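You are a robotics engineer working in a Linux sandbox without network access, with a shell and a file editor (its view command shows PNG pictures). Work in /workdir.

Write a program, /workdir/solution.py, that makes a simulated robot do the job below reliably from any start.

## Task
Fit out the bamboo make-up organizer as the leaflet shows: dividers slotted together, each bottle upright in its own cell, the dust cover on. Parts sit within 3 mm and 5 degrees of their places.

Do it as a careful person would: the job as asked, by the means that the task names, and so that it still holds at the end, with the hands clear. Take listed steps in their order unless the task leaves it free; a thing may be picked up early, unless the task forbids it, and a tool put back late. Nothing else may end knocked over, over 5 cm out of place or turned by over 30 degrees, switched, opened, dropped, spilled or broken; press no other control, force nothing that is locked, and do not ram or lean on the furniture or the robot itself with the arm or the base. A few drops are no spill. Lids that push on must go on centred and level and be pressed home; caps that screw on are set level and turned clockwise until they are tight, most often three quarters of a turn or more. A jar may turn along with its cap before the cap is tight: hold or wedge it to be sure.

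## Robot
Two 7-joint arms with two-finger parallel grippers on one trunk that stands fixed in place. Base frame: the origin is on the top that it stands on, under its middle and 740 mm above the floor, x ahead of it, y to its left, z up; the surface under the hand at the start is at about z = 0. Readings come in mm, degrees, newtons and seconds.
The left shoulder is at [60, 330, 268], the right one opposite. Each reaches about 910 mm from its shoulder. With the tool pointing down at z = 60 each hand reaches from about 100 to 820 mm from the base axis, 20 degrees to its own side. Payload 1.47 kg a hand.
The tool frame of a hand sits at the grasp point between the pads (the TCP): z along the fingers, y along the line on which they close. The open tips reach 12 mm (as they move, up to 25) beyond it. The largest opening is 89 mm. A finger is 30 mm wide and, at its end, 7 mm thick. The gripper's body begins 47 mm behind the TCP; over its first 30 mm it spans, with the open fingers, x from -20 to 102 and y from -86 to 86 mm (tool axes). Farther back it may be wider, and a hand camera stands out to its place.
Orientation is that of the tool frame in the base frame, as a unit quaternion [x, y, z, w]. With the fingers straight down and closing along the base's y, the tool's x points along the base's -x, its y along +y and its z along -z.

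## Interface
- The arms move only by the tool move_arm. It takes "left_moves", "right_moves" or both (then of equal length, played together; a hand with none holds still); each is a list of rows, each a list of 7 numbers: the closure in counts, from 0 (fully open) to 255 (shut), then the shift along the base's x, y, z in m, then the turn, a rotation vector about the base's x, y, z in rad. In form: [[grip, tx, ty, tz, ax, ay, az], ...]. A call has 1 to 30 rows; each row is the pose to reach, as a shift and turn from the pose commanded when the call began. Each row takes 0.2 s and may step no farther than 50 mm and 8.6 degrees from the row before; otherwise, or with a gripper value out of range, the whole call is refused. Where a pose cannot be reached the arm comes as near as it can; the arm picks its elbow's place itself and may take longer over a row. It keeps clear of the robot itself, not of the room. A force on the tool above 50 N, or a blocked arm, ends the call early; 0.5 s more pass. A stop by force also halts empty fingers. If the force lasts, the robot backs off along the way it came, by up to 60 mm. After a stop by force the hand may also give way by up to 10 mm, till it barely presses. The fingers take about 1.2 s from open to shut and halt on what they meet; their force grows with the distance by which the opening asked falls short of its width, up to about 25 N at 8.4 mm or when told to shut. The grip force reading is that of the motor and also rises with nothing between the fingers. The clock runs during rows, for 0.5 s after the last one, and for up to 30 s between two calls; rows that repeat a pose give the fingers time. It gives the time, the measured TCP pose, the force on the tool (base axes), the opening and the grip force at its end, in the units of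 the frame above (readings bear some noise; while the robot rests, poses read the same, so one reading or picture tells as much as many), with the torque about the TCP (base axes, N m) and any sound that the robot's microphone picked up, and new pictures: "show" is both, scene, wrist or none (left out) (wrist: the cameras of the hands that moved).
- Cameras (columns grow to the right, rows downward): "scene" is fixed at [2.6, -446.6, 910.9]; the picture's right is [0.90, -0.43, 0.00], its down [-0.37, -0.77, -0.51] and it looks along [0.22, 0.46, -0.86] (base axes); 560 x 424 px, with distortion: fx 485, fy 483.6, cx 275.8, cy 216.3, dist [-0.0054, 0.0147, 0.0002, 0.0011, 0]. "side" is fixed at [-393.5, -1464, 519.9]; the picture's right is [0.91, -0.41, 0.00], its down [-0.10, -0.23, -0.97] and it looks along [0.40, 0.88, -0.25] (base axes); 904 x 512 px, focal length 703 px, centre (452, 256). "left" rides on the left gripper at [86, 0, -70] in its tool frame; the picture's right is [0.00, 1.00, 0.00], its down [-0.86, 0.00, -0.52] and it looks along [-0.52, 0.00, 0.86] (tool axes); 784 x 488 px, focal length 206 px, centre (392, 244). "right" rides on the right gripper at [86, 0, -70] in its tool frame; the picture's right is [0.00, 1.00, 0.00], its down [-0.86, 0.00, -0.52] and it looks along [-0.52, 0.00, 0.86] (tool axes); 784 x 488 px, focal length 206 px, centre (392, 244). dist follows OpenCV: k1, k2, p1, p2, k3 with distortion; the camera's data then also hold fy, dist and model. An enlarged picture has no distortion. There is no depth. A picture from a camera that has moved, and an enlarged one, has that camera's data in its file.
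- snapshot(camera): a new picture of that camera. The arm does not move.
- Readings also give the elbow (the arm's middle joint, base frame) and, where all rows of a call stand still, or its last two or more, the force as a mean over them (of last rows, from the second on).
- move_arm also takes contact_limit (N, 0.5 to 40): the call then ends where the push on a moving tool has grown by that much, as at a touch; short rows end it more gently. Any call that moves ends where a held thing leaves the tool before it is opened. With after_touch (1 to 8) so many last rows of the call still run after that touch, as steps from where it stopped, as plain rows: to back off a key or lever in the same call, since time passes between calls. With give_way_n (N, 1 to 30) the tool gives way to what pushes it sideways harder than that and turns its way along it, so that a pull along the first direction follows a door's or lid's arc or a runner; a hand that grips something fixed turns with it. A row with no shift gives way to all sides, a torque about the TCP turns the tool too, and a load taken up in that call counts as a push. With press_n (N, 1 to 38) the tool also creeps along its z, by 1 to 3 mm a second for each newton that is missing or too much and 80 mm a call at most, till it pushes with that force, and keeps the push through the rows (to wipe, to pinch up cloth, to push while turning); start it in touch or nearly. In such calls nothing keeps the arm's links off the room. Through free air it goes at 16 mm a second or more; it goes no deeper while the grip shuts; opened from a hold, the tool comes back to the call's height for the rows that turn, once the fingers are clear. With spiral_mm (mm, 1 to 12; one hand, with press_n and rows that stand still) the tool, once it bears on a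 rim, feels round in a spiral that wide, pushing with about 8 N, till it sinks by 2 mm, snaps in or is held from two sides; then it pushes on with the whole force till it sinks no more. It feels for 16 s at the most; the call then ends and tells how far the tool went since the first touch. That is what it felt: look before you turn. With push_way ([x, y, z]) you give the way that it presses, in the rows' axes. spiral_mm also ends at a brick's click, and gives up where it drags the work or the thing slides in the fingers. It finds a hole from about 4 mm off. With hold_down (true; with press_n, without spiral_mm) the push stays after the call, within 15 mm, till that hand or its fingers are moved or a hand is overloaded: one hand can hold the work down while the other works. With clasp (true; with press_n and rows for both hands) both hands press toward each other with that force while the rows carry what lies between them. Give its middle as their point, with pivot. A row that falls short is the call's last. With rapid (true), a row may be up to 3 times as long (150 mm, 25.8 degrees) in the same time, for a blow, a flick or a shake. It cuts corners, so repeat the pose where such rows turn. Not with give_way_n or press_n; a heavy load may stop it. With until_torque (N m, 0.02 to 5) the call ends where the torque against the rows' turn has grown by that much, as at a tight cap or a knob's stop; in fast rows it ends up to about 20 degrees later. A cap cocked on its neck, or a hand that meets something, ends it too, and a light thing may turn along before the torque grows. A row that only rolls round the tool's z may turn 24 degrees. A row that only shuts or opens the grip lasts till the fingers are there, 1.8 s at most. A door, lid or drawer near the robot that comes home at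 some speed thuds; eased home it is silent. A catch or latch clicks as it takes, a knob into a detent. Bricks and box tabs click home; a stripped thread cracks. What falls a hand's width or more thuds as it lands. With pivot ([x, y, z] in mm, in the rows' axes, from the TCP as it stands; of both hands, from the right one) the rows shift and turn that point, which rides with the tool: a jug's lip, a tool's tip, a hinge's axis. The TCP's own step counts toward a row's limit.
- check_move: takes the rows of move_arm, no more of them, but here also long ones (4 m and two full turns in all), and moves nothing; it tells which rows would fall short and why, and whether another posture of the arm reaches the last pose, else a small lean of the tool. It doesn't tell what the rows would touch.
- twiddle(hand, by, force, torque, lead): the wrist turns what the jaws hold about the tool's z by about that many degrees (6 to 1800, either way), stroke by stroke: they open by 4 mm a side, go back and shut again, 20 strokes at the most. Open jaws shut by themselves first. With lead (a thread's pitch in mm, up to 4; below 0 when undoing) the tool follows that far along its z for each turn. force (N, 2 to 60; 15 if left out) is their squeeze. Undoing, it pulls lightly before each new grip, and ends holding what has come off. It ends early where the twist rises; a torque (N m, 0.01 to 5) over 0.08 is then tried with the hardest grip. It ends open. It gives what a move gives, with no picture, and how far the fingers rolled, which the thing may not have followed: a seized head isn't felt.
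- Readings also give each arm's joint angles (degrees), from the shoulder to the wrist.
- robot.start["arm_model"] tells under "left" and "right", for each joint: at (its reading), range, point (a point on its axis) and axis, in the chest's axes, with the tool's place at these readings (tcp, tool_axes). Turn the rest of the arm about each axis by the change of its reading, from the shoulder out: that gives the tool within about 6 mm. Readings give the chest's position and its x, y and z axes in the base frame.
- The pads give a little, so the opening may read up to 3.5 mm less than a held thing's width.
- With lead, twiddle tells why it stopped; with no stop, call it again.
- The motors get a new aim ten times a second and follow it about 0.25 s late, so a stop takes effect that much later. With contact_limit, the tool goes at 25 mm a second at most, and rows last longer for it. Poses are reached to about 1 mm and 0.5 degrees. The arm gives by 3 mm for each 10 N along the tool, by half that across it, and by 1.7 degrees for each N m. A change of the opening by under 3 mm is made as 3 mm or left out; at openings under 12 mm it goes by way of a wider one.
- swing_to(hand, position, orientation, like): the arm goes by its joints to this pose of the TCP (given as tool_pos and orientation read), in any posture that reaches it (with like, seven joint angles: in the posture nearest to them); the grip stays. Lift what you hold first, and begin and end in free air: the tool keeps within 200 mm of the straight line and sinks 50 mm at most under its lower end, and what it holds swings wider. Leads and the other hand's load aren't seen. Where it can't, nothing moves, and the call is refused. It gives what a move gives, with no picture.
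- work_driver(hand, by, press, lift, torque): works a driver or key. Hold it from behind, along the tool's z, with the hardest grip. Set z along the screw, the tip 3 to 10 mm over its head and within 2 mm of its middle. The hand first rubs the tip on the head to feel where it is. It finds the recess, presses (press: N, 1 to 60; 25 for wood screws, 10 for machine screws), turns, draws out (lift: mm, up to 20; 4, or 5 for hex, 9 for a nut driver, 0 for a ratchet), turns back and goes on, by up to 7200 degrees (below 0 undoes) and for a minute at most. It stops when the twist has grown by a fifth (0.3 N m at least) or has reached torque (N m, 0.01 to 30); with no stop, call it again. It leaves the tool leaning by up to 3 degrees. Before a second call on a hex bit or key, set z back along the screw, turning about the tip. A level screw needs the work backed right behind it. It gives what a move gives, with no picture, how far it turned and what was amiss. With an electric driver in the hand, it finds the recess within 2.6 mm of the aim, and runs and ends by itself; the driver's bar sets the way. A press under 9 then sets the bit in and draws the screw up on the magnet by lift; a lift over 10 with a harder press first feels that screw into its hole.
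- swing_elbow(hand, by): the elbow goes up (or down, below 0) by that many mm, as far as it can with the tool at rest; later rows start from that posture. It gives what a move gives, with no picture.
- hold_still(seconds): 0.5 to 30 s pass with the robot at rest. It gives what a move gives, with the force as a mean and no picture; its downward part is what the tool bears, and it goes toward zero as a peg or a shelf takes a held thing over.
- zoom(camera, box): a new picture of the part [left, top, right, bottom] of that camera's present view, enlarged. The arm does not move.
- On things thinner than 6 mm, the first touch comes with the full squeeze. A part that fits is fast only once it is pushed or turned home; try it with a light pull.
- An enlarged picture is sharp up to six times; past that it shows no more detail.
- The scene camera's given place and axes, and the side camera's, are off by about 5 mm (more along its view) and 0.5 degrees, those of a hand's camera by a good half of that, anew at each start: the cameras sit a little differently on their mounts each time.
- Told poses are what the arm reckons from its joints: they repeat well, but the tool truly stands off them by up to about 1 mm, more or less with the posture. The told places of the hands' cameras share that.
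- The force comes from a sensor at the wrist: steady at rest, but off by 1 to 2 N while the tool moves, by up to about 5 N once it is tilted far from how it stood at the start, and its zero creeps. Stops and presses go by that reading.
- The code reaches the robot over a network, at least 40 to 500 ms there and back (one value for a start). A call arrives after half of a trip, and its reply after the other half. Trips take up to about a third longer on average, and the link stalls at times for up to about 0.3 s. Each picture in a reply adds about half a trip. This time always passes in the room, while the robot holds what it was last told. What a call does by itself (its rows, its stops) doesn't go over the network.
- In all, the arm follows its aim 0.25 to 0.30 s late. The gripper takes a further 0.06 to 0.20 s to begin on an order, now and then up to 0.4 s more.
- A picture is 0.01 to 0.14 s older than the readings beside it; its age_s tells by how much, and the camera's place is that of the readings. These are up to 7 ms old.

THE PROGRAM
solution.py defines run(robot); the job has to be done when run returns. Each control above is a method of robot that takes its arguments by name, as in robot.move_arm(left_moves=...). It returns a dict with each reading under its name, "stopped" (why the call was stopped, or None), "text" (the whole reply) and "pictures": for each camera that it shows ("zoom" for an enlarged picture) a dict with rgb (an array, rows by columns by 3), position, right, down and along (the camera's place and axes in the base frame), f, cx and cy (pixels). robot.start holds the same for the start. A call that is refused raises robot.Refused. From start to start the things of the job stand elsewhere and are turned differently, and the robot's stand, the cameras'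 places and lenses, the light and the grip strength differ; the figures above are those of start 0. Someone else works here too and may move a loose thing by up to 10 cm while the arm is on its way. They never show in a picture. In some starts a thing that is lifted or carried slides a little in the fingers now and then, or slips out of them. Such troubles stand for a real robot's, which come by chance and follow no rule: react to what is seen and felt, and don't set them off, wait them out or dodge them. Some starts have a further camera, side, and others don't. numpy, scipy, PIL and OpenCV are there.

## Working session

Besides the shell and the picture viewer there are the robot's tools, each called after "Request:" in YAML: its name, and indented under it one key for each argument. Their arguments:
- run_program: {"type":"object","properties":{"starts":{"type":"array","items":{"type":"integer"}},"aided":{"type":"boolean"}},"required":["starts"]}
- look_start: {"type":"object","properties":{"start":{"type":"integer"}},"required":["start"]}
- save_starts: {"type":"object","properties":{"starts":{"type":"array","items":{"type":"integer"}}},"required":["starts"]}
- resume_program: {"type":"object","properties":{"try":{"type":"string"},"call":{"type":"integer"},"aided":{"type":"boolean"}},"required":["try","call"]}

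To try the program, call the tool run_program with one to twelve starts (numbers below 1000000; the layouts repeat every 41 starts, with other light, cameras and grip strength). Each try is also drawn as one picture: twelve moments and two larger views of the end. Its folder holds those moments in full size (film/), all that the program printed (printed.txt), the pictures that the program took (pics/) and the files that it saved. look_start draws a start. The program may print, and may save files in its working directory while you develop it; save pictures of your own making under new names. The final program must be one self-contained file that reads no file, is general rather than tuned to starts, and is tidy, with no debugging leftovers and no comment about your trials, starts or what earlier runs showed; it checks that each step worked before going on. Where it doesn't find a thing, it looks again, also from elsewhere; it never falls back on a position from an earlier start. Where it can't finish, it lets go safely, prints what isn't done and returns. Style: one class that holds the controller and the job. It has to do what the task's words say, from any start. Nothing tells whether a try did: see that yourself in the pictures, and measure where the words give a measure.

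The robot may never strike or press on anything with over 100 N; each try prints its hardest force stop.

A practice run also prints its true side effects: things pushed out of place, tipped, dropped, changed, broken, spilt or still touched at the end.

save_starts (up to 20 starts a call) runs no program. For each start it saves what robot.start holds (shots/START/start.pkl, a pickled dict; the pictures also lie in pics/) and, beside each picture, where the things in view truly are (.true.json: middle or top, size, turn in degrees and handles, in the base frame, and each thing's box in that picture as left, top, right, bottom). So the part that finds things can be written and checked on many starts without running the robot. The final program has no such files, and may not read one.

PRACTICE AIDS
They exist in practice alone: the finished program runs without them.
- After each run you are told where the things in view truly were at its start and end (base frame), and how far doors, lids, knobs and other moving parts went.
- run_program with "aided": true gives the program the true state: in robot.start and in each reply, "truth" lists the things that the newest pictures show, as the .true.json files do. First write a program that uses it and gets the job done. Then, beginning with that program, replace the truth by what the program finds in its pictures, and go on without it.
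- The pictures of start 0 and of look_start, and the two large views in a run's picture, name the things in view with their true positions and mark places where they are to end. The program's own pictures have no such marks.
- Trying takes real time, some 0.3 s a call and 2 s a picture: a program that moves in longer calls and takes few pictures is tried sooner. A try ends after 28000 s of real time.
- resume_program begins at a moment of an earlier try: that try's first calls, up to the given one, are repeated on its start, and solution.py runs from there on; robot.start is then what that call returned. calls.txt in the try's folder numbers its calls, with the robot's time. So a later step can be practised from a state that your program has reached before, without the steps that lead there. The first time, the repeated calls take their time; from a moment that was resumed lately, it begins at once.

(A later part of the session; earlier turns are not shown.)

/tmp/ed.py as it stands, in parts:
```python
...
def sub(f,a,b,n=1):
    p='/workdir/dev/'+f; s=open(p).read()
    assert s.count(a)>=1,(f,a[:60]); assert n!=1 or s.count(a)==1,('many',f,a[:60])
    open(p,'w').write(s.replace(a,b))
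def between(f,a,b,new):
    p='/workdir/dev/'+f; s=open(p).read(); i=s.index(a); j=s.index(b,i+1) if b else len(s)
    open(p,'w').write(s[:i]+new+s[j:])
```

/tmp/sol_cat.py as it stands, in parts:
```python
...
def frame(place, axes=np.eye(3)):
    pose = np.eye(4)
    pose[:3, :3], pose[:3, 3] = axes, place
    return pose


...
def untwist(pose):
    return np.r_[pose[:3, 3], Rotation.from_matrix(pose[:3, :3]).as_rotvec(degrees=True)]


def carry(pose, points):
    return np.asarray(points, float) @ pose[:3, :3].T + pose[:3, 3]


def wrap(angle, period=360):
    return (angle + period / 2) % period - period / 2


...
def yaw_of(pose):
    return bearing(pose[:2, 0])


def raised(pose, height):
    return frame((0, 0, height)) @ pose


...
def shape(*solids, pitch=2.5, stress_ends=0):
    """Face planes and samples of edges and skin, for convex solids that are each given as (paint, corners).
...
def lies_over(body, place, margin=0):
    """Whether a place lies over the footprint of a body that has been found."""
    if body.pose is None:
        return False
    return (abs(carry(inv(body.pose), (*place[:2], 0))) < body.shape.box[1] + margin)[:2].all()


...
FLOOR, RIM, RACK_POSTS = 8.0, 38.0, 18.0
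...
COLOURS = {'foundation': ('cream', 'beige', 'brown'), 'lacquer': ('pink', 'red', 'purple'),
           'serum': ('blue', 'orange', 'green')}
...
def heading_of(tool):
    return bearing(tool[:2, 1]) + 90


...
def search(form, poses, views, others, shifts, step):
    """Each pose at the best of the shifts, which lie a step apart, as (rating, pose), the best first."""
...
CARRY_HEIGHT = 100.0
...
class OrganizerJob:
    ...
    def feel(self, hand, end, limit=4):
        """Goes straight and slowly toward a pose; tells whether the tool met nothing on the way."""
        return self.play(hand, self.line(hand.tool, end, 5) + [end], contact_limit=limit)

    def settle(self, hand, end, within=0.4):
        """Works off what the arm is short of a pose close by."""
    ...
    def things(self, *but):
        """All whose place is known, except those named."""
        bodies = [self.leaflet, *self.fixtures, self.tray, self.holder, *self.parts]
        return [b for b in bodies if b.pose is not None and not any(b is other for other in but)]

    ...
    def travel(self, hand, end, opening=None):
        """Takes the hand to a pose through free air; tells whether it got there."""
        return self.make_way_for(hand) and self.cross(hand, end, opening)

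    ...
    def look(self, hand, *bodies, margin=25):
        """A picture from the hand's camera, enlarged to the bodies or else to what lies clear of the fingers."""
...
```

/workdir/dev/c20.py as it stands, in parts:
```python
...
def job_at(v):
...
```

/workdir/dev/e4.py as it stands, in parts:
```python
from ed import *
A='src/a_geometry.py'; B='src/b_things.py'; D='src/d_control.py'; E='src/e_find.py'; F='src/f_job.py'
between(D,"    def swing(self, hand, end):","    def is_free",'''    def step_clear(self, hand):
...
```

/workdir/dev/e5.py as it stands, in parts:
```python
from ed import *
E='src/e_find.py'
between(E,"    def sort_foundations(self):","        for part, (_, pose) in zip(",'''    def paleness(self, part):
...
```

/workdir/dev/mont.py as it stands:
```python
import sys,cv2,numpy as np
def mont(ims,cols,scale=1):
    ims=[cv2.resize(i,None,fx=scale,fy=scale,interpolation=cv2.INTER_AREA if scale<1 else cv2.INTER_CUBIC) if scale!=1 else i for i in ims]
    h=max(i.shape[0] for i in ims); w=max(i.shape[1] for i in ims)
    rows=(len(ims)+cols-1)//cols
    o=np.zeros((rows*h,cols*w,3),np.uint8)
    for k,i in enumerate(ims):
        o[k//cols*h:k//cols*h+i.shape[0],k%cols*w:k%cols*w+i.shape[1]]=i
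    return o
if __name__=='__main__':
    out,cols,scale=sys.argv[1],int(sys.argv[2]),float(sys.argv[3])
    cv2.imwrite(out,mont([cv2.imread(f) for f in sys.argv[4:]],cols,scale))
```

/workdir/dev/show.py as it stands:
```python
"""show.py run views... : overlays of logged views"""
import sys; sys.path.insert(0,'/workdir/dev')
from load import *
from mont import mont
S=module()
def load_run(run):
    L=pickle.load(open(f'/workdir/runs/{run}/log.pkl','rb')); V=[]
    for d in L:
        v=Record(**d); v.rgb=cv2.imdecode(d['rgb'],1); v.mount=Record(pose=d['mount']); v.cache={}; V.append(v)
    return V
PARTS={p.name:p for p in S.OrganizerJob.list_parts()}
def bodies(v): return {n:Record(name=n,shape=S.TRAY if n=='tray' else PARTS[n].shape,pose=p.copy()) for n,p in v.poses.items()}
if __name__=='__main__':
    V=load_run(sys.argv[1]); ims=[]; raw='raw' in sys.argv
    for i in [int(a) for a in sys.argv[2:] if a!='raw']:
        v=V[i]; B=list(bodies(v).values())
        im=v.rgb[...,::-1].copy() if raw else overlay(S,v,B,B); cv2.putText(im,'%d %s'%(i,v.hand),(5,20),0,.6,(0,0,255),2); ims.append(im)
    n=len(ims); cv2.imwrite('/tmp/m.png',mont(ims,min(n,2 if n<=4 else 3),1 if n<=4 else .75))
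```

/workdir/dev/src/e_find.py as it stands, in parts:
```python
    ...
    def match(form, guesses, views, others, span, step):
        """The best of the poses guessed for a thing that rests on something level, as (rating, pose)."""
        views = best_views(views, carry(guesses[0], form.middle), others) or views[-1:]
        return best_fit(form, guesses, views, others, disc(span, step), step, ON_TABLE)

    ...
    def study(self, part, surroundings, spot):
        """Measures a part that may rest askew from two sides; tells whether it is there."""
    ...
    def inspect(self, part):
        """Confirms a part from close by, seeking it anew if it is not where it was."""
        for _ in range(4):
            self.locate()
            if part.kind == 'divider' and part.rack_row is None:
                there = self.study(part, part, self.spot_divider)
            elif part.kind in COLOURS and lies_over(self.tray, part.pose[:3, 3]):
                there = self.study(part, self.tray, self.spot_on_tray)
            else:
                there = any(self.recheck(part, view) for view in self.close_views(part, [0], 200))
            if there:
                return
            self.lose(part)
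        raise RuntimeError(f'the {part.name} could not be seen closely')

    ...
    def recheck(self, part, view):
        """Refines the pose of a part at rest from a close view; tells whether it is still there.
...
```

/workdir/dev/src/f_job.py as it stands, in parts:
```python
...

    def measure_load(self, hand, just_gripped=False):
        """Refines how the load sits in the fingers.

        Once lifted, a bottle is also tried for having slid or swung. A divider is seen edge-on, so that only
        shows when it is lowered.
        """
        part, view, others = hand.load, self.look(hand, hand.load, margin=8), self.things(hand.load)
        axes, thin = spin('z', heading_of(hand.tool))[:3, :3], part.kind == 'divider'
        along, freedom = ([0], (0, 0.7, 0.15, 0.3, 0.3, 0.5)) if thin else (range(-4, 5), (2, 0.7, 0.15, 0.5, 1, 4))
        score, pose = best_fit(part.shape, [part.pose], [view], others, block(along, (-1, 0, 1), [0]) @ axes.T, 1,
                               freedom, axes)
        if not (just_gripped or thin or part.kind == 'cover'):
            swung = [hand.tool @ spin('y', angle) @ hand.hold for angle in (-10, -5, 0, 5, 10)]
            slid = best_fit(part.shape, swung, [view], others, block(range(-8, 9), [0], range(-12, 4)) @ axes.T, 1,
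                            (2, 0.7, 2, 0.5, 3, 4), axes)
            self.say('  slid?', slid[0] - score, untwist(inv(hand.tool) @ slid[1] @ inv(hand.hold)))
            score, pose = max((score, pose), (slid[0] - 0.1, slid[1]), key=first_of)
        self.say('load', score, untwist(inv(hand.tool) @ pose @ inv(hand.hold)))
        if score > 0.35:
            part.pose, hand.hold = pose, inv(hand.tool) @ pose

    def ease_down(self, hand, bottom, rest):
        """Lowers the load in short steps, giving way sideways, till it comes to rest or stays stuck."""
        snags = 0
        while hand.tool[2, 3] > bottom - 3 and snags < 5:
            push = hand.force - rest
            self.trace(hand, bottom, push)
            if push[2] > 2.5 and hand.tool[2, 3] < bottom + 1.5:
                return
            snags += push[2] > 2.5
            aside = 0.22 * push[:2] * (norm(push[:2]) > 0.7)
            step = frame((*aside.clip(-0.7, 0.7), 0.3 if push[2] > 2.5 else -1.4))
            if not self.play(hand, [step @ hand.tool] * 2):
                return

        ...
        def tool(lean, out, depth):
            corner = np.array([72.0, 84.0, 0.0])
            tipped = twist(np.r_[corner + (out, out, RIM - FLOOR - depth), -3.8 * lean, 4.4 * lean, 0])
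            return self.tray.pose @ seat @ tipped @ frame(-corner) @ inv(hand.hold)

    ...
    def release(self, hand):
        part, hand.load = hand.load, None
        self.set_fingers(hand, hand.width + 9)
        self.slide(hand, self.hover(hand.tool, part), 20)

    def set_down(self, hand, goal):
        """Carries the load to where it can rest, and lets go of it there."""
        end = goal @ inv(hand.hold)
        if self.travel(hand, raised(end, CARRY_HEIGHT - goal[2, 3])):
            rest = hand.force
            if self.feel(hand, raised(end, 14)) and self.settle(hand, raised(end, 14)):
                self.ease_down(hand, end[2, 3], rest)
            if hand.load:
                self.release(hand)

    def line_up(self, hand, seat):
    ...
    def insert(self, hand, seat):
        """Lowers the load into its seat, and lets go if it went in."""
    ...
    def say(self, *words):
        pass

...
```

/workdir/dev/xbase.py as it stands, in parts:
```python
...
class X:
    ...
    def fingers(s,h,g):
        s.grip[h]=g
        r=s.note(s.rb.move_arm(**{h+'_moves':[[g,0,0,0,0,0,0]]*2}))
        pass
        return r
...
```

```bash
cd /workdir && grep -c "SLIDE dust" runs/02[1489]*/log.txt | grep -v ":0"; sed -n '/plan dust/,$p' runs/029_start79/log.txt | grep -v "check:\|hook\|LOADOFF\|tray " | cut -c1-150 | sed -n '1,14p;30,44p;58,90p'
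```

```text
runs/024_start66/log.txt:2
runs/029_start79/log.txt:13
runs/029_start90/log.txt:2
[1369|c953|v206] plan dust cover left spot 0.00 tilt -0.00 rolls 40.98 -29.29 room 93.00 20.78
[1376|c957|v207] recheck dust cover 0.54 [-0.44  0.12 -0.5 ]
[1383|c962|v208] recheck dust cover 0.51 [-0.05  0.1  -0.26]
[1385|c963|v208] grip 23.90 [ -4.   0.  14. 137.  -0.  43.  40.]
[1385|c964|v209] load 0.44 [ 0.04 -0.45  0.08  0.02 -0.74 -0.22]
[1385|c964|v209]   true load [ 0.84  0.46 -0.58] yaw 0.45 tilt 0 gap 23.90
[1392|c969|v211] load 0.40 [ 3.34  0.02  0.05  0.1   0.64 -0.17]
[1392|c969|v211] SLIDE dust cover [0.58 0.54 6.44] tilt 1 yaw 1.05
[1396|c973|v213] load 0.43 [ 0.95 -1.   -0.02  0.01  0.33  0.17]
[1396|c973|v213] SLIDE dust cover [0.62 0.61 6.33] tilt 0 yaw 1.30
[1431|c1006|v213] EASE left 10.1 14.9:-0.8,1.7,-1.0 13.4:1.2,-0.9,2.4 12.2:1.2,-1.0,2.6 12.2:1.0,-0.8,2.4 11.6:1.8,-1.3,3.5 11.1:1.9,-1.5,3.8 10.8:1.2
[1431|c1006|v213] NOT PLACED True None 18.09
[1436|c1013|v216] load 0.40 [ 2.63  0.31 -0.02  0.18  0.08  0.21]
[1436|c1013|v216] SLIDE dust cover [ 2.26 -0.72  7.2 ] tilt 2 yaw 0.30
[1560|c1127|v227] recheck dust cover 0.53 [-0.27  0.7  -1.9 ]
[1565|c1131|v228] recheck dust cover 0.48 [-0.22  0.11  1.73]
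[1567|c1132|v228] grip 23.90 [  2.  -2.   8. 138.   0.  44.  -4.]
[1567|c1133|v229] load 0.29 [ 4.96 -1.08 -0.03  0.04 -0.11  0.46]
[1567|c1133|v229] SLIDE dust cover [ 1.63 -0.26  7.44] tilt 0 yaw 0.89
[1574|c1138|v231] load 0.39 [-3.75  0.59  0.01 -0.12  0.05 -0.52]
[1574|c1138|v231] SLIDE dust cover [ 1.   -0.69  7.85] tilt 0 yaw 0.43
[1579|c1142|v233] load 0.42 [-0.45  0.67 -0.1   0.55  1.01 -0.31]
[1579|c1142|v233] SLIDE dust cover [ 0.69 -0.01  7.95] tilt 1 yaw 0.84
[1588|c1150|v233] NOT PLACED True None 43.89
[1592|c1157|v236] load 0.38 [-0.31  0.66  0.05 -0.04 -0.23  0.3 ]
[1592|c1157|v236] SLIDE dust cover [1.05 0.56 7.75] tilt 2 yaw 0.20
[1597|c1161|v238] load 0.41 [-0.33 -0.44 -0.06  0.52  0.4  -0.21]
[1597|c1161|v238] SLIDE dust cover [ 0.77 -0.61  8.25] tilt 1 yaw 0.84
[1607|c1169|v238] NOT PLACED True None 43.58
[1702|c1259|v249] recheck dust cover 0.42 [-0.63 -1.78 -1.87]
[1702|c1259|v249] LOSE dust cover [471.89 254.51  12.15] {'name': 'clear dust cover', 'centre': [472.0, 260.0, 55.0], 'size': [150.0, 174.0, 109.0], '
[1702|c1259|v249] not gripped None
[1709|c1264|v250] find dust cover 0.79 [472.54 260.61  -0.     0.     0.    31.84]
[1711|c1267|v251] recheck dust cover 0.57 [-0.76  0.43 -0.92]
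[1712|c1270|v251] plan dust cover left spot 0.00 tilt -0.00 rolls -49.51 60.73 room 93.00 17.44
[1716|c1273|v252] recheck dust cover 0.62 [-0.17 -0.08  0.84]
[1725|c1280|v253] recheck dust cover 0.57 [ 0.26 -0.41 -0.3 ]
[1727|c1281|v253] grip 23.90 [  7.   0.   2. 137.  -0.  43. -48.]
[1727|c1282|v254] load 0.48 [ 0.45  0.13  0.09  0.21 -0.5   0.34]
[1727|c1282|v254]   true load [-0.06  0.54 -0.59] yaw -0.51 tilt 0 gap 23.90
[1733|c1287|v256] load 0.55 [-0.23 -0.33  0.04  0.17 -0.08  0.15]
[1733|c1287|v256]   true load [-0.08  0.18  0.27] yaw -0.42 tilt 1 gap 23.90
[1737|c1291|v258] load 0.54 [ 0.25  0.25  0.01 -0.08  0.03  0.01]
[1737|c1291|v258]   true load [ 0.69  0.73 -0.01] yaw 0.02 tilt 1 gap 23.90
[1774|c1325|v258] ease left 0.7 1.8:-1.5,-0.7,2.3 0.7:-2.1,-1.0,2.7
[1776|c1329|v260] seated 0.67 [ 0.2   0.78  0.04  0.2  -0.28  0.15]
[1786|c1333|v260] end worst 1.6 mm 3 deg; bad: []
```

```bash
cd /workdir && cat > dev/c24.py <<'E'
import re,glob,collections,numpy as np
by=collections.defaultdict(list)
for d in sorted(glob.glob('/workdir/runs/02[1489]_*')):
    name=None;cur=[]
    for l in open(d+'/log.txt'):
        m=re.search(r'\] plan (\w+ (?:foundation|lacquer|serum|divider|cover))',l)
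        if m: name=m[1];cur=[]
        m=re.search(r'\] load (\S+) \[(.*)\]',l)
        if m: ch=list(map(float,m[2].split()))
        m=re.search(r'(?:true load|LOADOFF) \[(.*)\] yaw (\S+)',l)
        if m: cur.append(list(map(float,m[1].split()))+[float(m[2])]+ch[:2])
        if 'seated' in l and len(cur)==3: by[name.split()[1]].append(cur); cur=[]
np.set_printoptions(precision=2,suppress=True)
for k,v in by.items():
    v=np.array(v); print(k,len(v))
    for i in range(3): print('  ',i,'rms err',np.sqrt((v[:,i,:4]**2).mean(0)),'max',abs(v[:,i,:4]).max(0),'rms change',np.sqrt((v[:,i,4:]**2).mean(0)),abs(v[:,i,4:]).max(0))
E
python3 dev/c24.py
```

```text
foundation 67
   0 rms err [0.75 0.62 0.15 1.14] max [2.01 1.89 0.87 5.33] rms change [0.6  0.46] [1.14 1.36]
   1 rms err [0.77 0.55 0.7  0.91] max [2.11 1.28 4.11 3.67] rms change [0.63 0.41] [2.45 1.15]
   2 rms err [0.89 0.54 0.78 0.75] max [2.54 1.52 4.5  3.57] rms change [0.51 0.3 ] [2.5  0.81]
divider 90
   0 rms err [0.69 0.6  0.23 0.36] max [2.78 1.84 1.15 1.  ] rms change [0.1  0.46] [0.27 1.6 ]
   1 rms err [0.72 0.52 0.98 0.37] max [2.41 1.37 4.54 1.2 ] rms change [0.08 0.29] [0.34 0.82]
   2 rms err [0.72 0.52 0.97 0.36] max [2.96 1.64 4.27 1.09] rms change [0.08 0.3 ] [0.41 0.76]
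lacquer 64
   0 rms err [0.67 0.63 0.09 0.84] max [1.67 1.5  0.58 2.86] rms change [0.52 0.36] [1.21 1.05]
   1 rms err [0.69 0.58 0.68 0.47] max [2.14 1.3  3.67 1.32] rms change [0.68 0.45] [3.26 1.23]
   2 rms err [0.66 0.63 0.69 0.53] max [2.22 1.79 3.96 1.86] rms change [0.42 0.3 ] [1.24 1.03]
serum 63
   0 rms err [ 0.69  0.55  0.5  51.53] max [ 1.78  1.46  0.72 85.82] rms change [0.46 0.34] [1.2  0.82]
   1 rms err [ 0.69  0.51  0.83 51.76] max [ 2.3   1.16  4.69 86.64] rms change [0.7  0.34] [3.19 0.94]
   2 rms err [ 0.72  0.55  0.83 51.74] max [ 2.81  1.6   4.47 87.68] rms change [0.41 0.33] [1.5  1.04]
cover 21
   0 rms err [1.06 0.66 0.51 0.5 ] max [2.65 1.39 0.59 1.09] rms change [0.4  0.57] [1.14 1.27]
   1 rms err [1.58 0.73 0.39 0.54] max [4.4  1.48 0.74 1.28] rms change [1.68 0.83] [4.03 1.82]
   2 rms err [1.86 0.58 0.36 0.72] max [4.16 1.38 0.76 1.71] rms change [0.87 0.77] [2.18 1.84]
```

```bash
cd /workdir && python3 dev/show.py 029_start79 209 211 213 256
```

```text
(no output)
```

View /tmp/m.png

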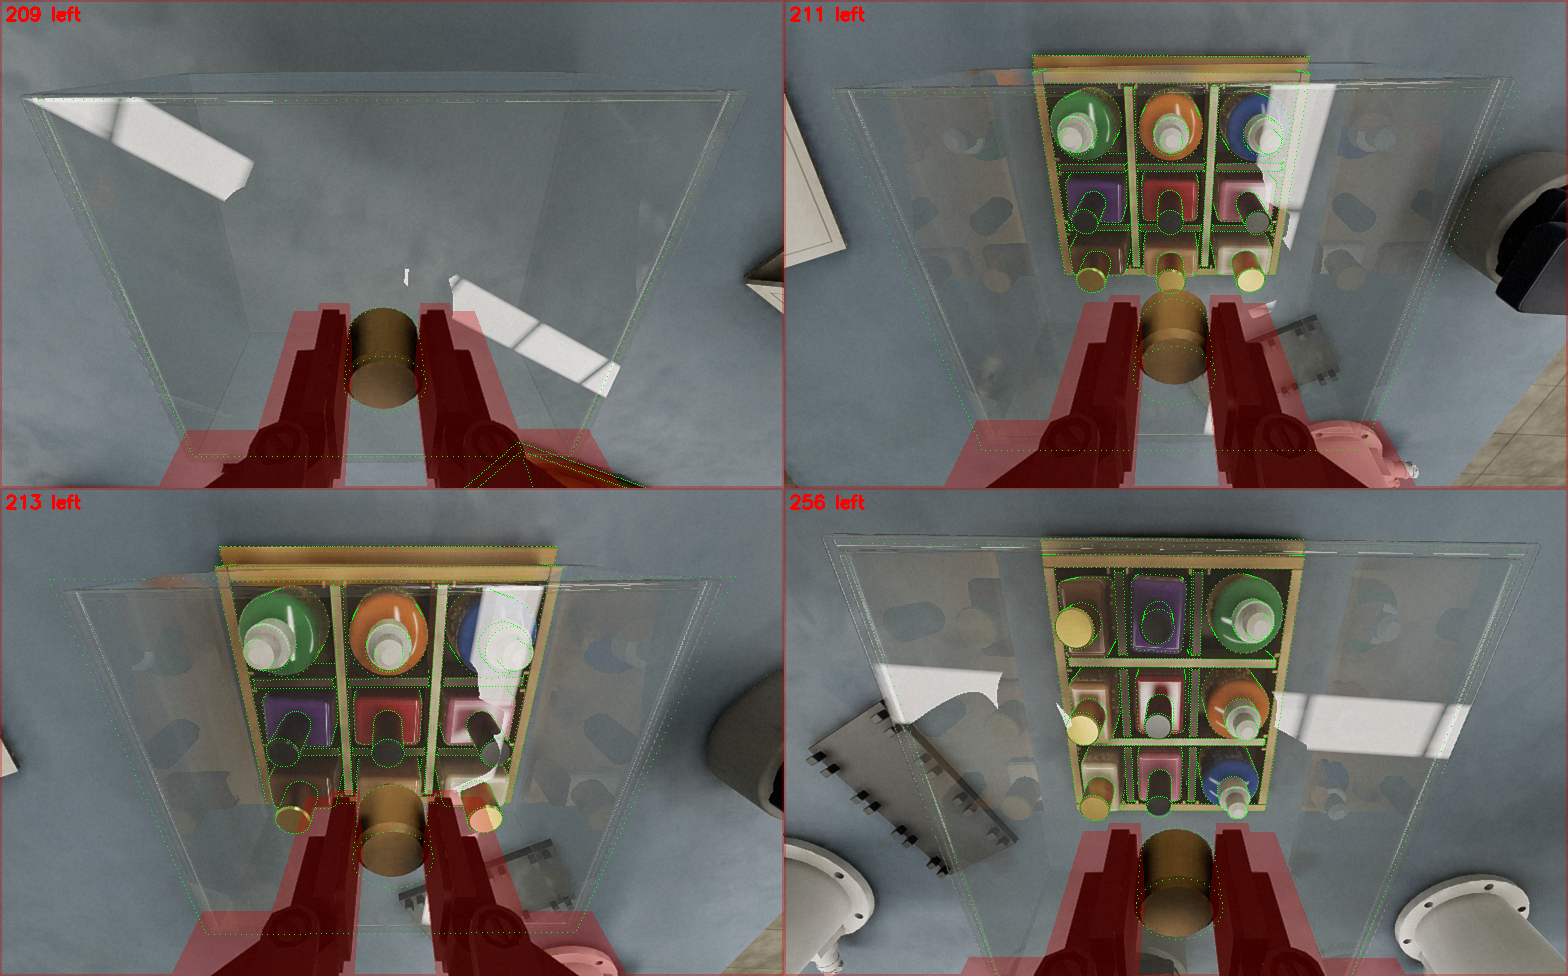

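```bash
cd /workdir && cat > dev/c25.py <<'E'
"""offline in-hand measures: chain of looks after the lift"""
import sys,re,glob,time,pickle; sys.path.insert(0,'/workdir/dev')
from c20 import *
from multiprocessing import Pool
block,spin,best_fit=S.block,S.spin,S.best_fit
def chains(d):
    cur=None
    for l in open(d+'/log.txt'):
        if '] grip' in l:
            if cur and len(cur)>1: yield cur[:3]
            cur=[]
        m=re.match(r'.*\|v(\d+)\] load ',l)
        if m and cur is not None: cur.append(int(m[1]))
    if cur and len(cur)>1: yield cur[:3]
def old(p,v,O,hold,axes):
    score,pose=best_fit(p.shape,[v.tool@hold],[v],O,block(range(-4,5),(-1,0,1),[0])@axes.T,1,(2,.7,.15,.5,1,4),axes)
    if p.kind!='cover':
        sl=best_fit(p.shape,[v.tool@spin('y',a)@hold for a in(-10,-5,0,5,10)],[v],O,block(range(-8,9),[0],range(-12,4))@axes.T,1,(2,.7,2,.5,3,4),axes)
        score,pose=max((score,pose),(sl[0]-.1,sl[1]),key=S.first_of)
    return score,pose
def mk(fx,fz,pen,fy=1):
  def new(p,v,O,hold,axes):
    score,pose=best_fit(p.shape,[v.tool@hold],[v],O,block([0],(-1,0,1),range(-12,3))@axes.T,1,(fx,.7,fz,.5,fy,4),axes)
    if pen:
        sl=best_fit(p.shape,[v.tool@spin('y',a)@hold for a in(-10,-5,0,5,10)],[v],O,block(range(-8,9),[0],range(-12,4))@axes.T,1,(2,.7,2,.5,3,4),axes)
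        score,pose=max((score,pose),(sl[0]-pen,sl[1]),key=S.first_of)
    return score,pose
  return new
VAR={'old':old,'z.15':mk(.15,2,0),'z.5':mk(.5,2,0),'z.15t.3':mk(.15,2,0,.3),'z.15p':mk(.15,2,.1)}
def one(d):
    out=[]; C=list(chains(d))
    if not C: return out
    V=load_run(d.split('/')[-1])
    for c in C:
        name=V[c[1]].load
        if 'divider' in name: continue
        for k,f in VAR.items():
            hold=inv(V[c[1]].tool)@V[c[1]].poses[name]
            for i in c[1:]:
                v=V[i]; J=job_at(v); p=[p for p in J.parts if p.name==name][0]; axes=spin('z',S.heading_of(v.tool))[:3,:3]
                score,pose=f(p,v,J.things(p),hold,axes)
                if score>.35: hold=inv(v.tool)@pose
            pose=v.tool@hold; t=[t for t in v.truth if all(w in t['name'] for w in name.split())][0]
            e=(t['centre']-S.carry(pose,p.shape.middle))@axes
            out.append((k,d[-11:],i,name,[*e,S.wrap(t['yaw']-S.yaw_of(pose),180)*(p.period>0),np.degrees(np.arccos(min(pose[2,2],1)))-t['tilt'],score]))
        for i in c: V[i].cache.clear()
    return out
if __name__=='__main__':
    R=sum(Pool(2).map(one,sorted(glob.glob('/workdir/runs/02[489]_*')),1),[]); pickle.dump(R,open('/tmp/c25.pkl','wb'))
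    np.set_printoptions(precision=2,suppress=True,linewidth=200)
    for kind in('foundation','lacquer','serum','cover'):
        for k in VAR:
            e=np.array([r[4] for r in R if r[0]==k and kind in r[3]]); print(kind[:5],k.ljust(8),len(e),'rms',np.sqrt((e**2).mean(0)),'max',abs(e[:,:5]).max(0))
E
nproc; time python3 dev/c25.py
```

```text
2
found old      67 rms [0.88 0.54 0.79 0.75 0.57 0.63] max [2.53 1.52 4.54 3.56 1.03]
found z.15     67 rms [0.91 0.54 0.78 0.4  0.56 0.63] max [2.61 1.5  2.02 1.31 1.94]
found z.5      67 rms [0.95 0.55 0.86 0.39 0.51 0.63] max [2.7  1.48 2.16 0.81 1.2 ]
found z.15t.3  67 rms [0.9  0.54 0.74 0.59 0.52 0.63] max [2.59 1.5  2.19 3.2  0.94]
found z.15p    67 rms [0.91 0.54 0.78 0.4  0.56 0.63] max [2.61 1.5  2.02 1.31 1.94]
lacqu old      64 rms [0.67 0.63 0.68 0.53 0.62 0.64] max [2.17 1.78 3.99 1.88 0.9 ]
lacqu z.15     64 rms [0.64 0.63 0.65 0.54 0.63 0.64] max [1.7  1.72 1.9  1.92 1.33]
lacqu z.5      64 rms [0.53 0.63 0.57 0.5  0.62 0.64] max [1.36 1.76 1.45 1.76 0.99]
lacqu z.15t.3  64 rms [0.62 0.63 0.68 0.6  0.56 0.64] max [1.67 1.74 1.97 1.93 1.06]
lacqu z.15p    64 rms [0.64 0.63 0.65 0.54 0.63 0.64] max [1.7  1.72 1.9  1.92 1.33]
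serum old      63 rms [0.74 0.55 0.82 0.   0.53 0.61] max [2.72 1.6  4.51 0.   0.92]
serum z.15     63 rms [0.68 0.55 0.42 0.   0.53 0.62] max [2.33 1.61 1.13 0.   0.95]
serum z.5      63 rms [0.51 0.55 0.55 0.   0.43 0.62] max [1.46 1.61 1.39 0.   0.98]
serum z.15t.3  63 rms [0.66 0.55 0.41 0.   0.52 0.62] max [2.26 1.61 1.12 0.   0.91]
serum z.15p    63 rms [0.68 0.55 0.42 0.   0.53 0.62] max [2.33 1.61 1.13 0.   0.95]
cover old      24 rms [2.27 0.92 2.1  0.73 0.6  0.49] max [4.67 2.61 7.97 1.71 0.97]
cover z.15     24 rms [1.14 0.86 1.42 0.6  0.59 0.46] max [2.68 1.64 2.93 1.57 1.54]
cover z.5      24 rms [0.85 0.9  1.43 0.59 0.39 0.47] max [1.76 1.88 2.54 1.57 1.  ]
cover z.15t.3  24 rms [1.11 0.86 1.33 0.58 0.44 0.47] max [2.49 1.76 2.76 1.66 0.95]
cover z.15p    24 rms [1.94 0.78 1.85 0.56 2.64 0.47] max [ 5.25  1.58  4.66  1.06 10.03]
real	5m28.887s
user	10m41.843s
sys	0m2.276s
```

```bash
cd /workdir && python3 - <<'E'
import pickle,numpy as np
np.set_printoptions(precision=1,suppress=True,linewidth=200)
R=pickle.load(open('/tmp/c25.pkl','rb'))
for kind in('foundation','lacquer','serum','cover'):
    e=np.array([r[4] for r in R if r[0]=='z.5' and kind in r[3]]); print(kind,e.mean(0))
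print(np.array([[r[4][0],r[4][2]] for r in R if r[0]=='z.5' and 'cover' in r[3]]).T)
for r in R:
    if r[0]=='z.5' and 'found' in r[3] and abs(r[4][0])>1.6: print(r[1:4],np.array(r[4]))
E
sed -n '/plan dust/,$p' runs/029_start79/log.txt | grep -v "check:\|hook\|LOADOFF\|tray " | cut -c1-150 | sed -n '22,30p;50,58p'
```

```text
foundation [ 0.6 -0.   0.6  0.  -0.   0.6]
lacquer [ 0.2  0.   0.1  0.1 -0.   0.6]
serum [-0.  -0.  -0.4  0.  -0.1  0.6]
cover [ 0.5 -0.1  1.3  0.2 -0.   0.5]
[[ 0.9  0.6  1.3  0.6  0.1 -0.1  0.7  0.2 -1.4  1.   1.5  1.3  0.1  0.9  0.   0.3  0.1  0.6  0.4 -0.4  1.8  0.3  0.2  1.2]
 [-0.2  0.9  2.1  0.7  2.1  1.3  0.8  2.2  1.   1.4  2.5  1.5  1.3  2.4  1.1  1.5  1.2  1.7  1.3  0.7  0.6  0.9  1.2  0.3]]
('024_start59', 72, 'beige foundation') [ 1.6 -0.8 -0.5 -0.1  0.   0.5]
('024_start59', 81, 'brown foundation') [ 2.4  0.5  0.9 -0.6  0.5  0.5]
('024_start72', 81, 'brown foundation') [ 2.  -0.4  1.6  0.2  0.6  0.6]
('028_start87', 65, 'cream foundation') [ 1.6  1.5  1.2 -0.2 -0.9  0.5]
('028_start87', 77, 'beige foundation') [ 1.6  1.2  0.9  0.6 -0.6  0.4]
('029_start85', 88, 'brown foundation') [ 2.   0.1  0.8 -0.8 -0.1  0.5]
('029_start90', 65, 'cream foundation') [ 2.7  0.2  1.   0.2 -0.5  0.8]
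('029_start90', 86, 'brown foundation') [2.  0.3 0.9 0.  0.3 0.6]
[1486|c1061|v223] SLIDE dust cover [ 2.46 -0.17  7.71] tilt 2 yaw -0.68
[1519|c1092|v223] EASE left 12.7 14.9:1.3,-1.0,3.0 14.7:1.5,-1.3,3.1 14.6:1.4,-0.7,2.9 14.8:1.2,0.3,0.7 14.1:0.6,-0.6,2.0 13.5:1.9,-1.1,3.4 13.4:1.9,-
[1519|c1092|v223] NOT PLACED True None 20.68
[1522|c1095|v224] PUT BACK dust cover
[1547|c1113|v224] EASE left 8.0 12.5:0.9,-0.3,1.4 11.0:0.9,0.1,1.7 9.7:1.0,-0.2,2.0 8.3:0.9,-0.0,1.8 8.0:0.8,0.0,3.9 7.9:-0.7,0.7,3.8 8.0:0.1,-0.7,3.4
[1553|c1118|v225] recheck dust cover 0.50 [-6.28 -1.69 -3.9 ]
[1555|c1121|v225] plan dust cover left spot 0.00 tilt -0.31 rolls -7.61 -74.40 room 100.00 16.11
[1558|c1124|v226] recheck dust cover 0.49 [-1.36  1.5   5.34]
[1560|c1127|v227] recheck dust cover 0.53 [-0.27  0.7  -1.9 ]
[1653|c1215|v243] NOT PLACED True None 16.61
[1656|c1218|v244] PUT BACK dust cover
[1684|c1239|v244] EASE left 4.2 4.9:0.1,0.2,1.3 4.4:0.1,1.1,3.4 4.3:0.3,1.4,3.4 4.2:0.1,-0.8,2.5 4.3:0.0,0.8,4.2 4.2:-0.1,0.2,5.0 4.2:-0.7,0.4,5.5
[1689|c1244|v245] recheck dust cover 0.50 [ 6.47 -3.51  6.51]
[1690|c1247|v245] plan dust cover left spot 0.00 tilt -0.10 rolls -57.92 45.73 room 100.00 16.35
[1694|c1250|v246] recheck dust cover 0.45 [-0.44  0.17 -5.76]
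[1696|c1253|v247] recheck dust cover 0.47 [-2.96 -5.18 -6.12]
[1698|c1256|v248] recheck dust cover 0.46 [-0.62 -0.07  0.35]
[1702|c1259|v249] recheck dust cover 0.42 [-0.63 -1.78 -1.87]
```

```bash
cd /workdir/dev && python3 - <<'E'
from ed import *
between('src/f_job.py', "    def measure_load(", "    def ease_down(", '''    def measure_load(self, hand, just_gripped=False):
        """Refines how the load sits in the fingers.

        Once lifted, it may have slid down, and a bottle may have swung. A divider is seen edge-on, so that its
        sliding only shows when it is lowered.
        """
        part, view, others = hand.load, self.look(hand, hand.load, margin=8), self.things(hand.load)
        axes = spin('z', heading_of(hand.tool))[:3, :3]
        if part.kind == 'divider':
            shifts, freedom = block([0], (-1, 0, 1), [0]), (0, 0.7, 0.15, 0.3, 0.3, 0.5)
        elif just_gripped:
            shifts, freedom = block(range(-4, 5), (-1, 0, 1), [0]), (2, 0.7, 0.15, 0.5, 1, 4)
        else:
            shifts, freedom = block([0], (-1, 0, 1), range(-12, 3)), (0.5, 0.7, 2, 0.5, 1, 4)
        score, pose = best_fit(part.shape, [part.pose], [view], others, shifts @ axes.T, 1, freedom, axes)
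        if part.kind in COLOURS and not just_gripped:
            guesses = [hand.tool @ spin('y', angle) @ hand.hold for angle in (-10, -5, 0, 5, 10)]
            swung = best_fit(part.shape, guesses, [view], others, block(range(-8, 9), [0], range(-12, 4)) @ axes.T, 1,
                             (2, 0.7, 2, 0.5, 3, 4), axes)
            score, pose = max((score, pose), (swung[0] - 0.1, swung[1]), key=first_of)
        self.say('load', score, untwist(inv(hand.tool) @ pose @ inv(hand.hold)))
        if score > 0.35:
            part.pose, hand.hold = pose, inv(hand.tool) @ pose

''')
sub('src/f_job.py', '''        end = goal @ inv(hand.hold)
        if self.travel(hand, raised(end, CARRY_HEIGHT - goal[2, 3])):
            rest = hand.force
            if self.feel(hand, raised(end, 14)) and self.settle(hand, raised(end, 14)):
                self.ease_down(hand, end[2, 3], rest)
            if hand.load:
                self.release(hand)
''','''        part, end = hand.load, goal @ inv(hand.hold)
        if self.travel(hand, raised(end, CARRY_HEIGHT - goal[2, 3])):
            rest = hand.force
            if self.feel(hand, raised(end, 14)) and self.settle(hand, raised(end, 14)):
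                self.ease_down(hand, end[2, 3], rest)
            if hand.load:
                self.release(hand)
                part.pose = frame((*part.pose[:2, 3], goal[2, 3]), goal[:3, :3])
''')
sub('src/e_find.py', '''            if part.kind == 'divider' and part.rack_row is None:
                there = self.study(part, part, self.spot_divider)
            elif part.kind in COLOURS and lies_over(self.tray, part.pose[:3, 3]):
''','''            upright = part.pose[2, 2] > 0.99 and part.pose[2, 3] < FLOOR + 4
            if part.kind == 'divider' and part.rack_row is None:
                there = self.study(part, part, self.spot_divider)
            elif part.kind in COLOURS and lies_over(self.tray, part.pose[:3, 3]) and not upright:
''')
E
cd .. && python3 dev/build.py
```

```text
1872 lines
```

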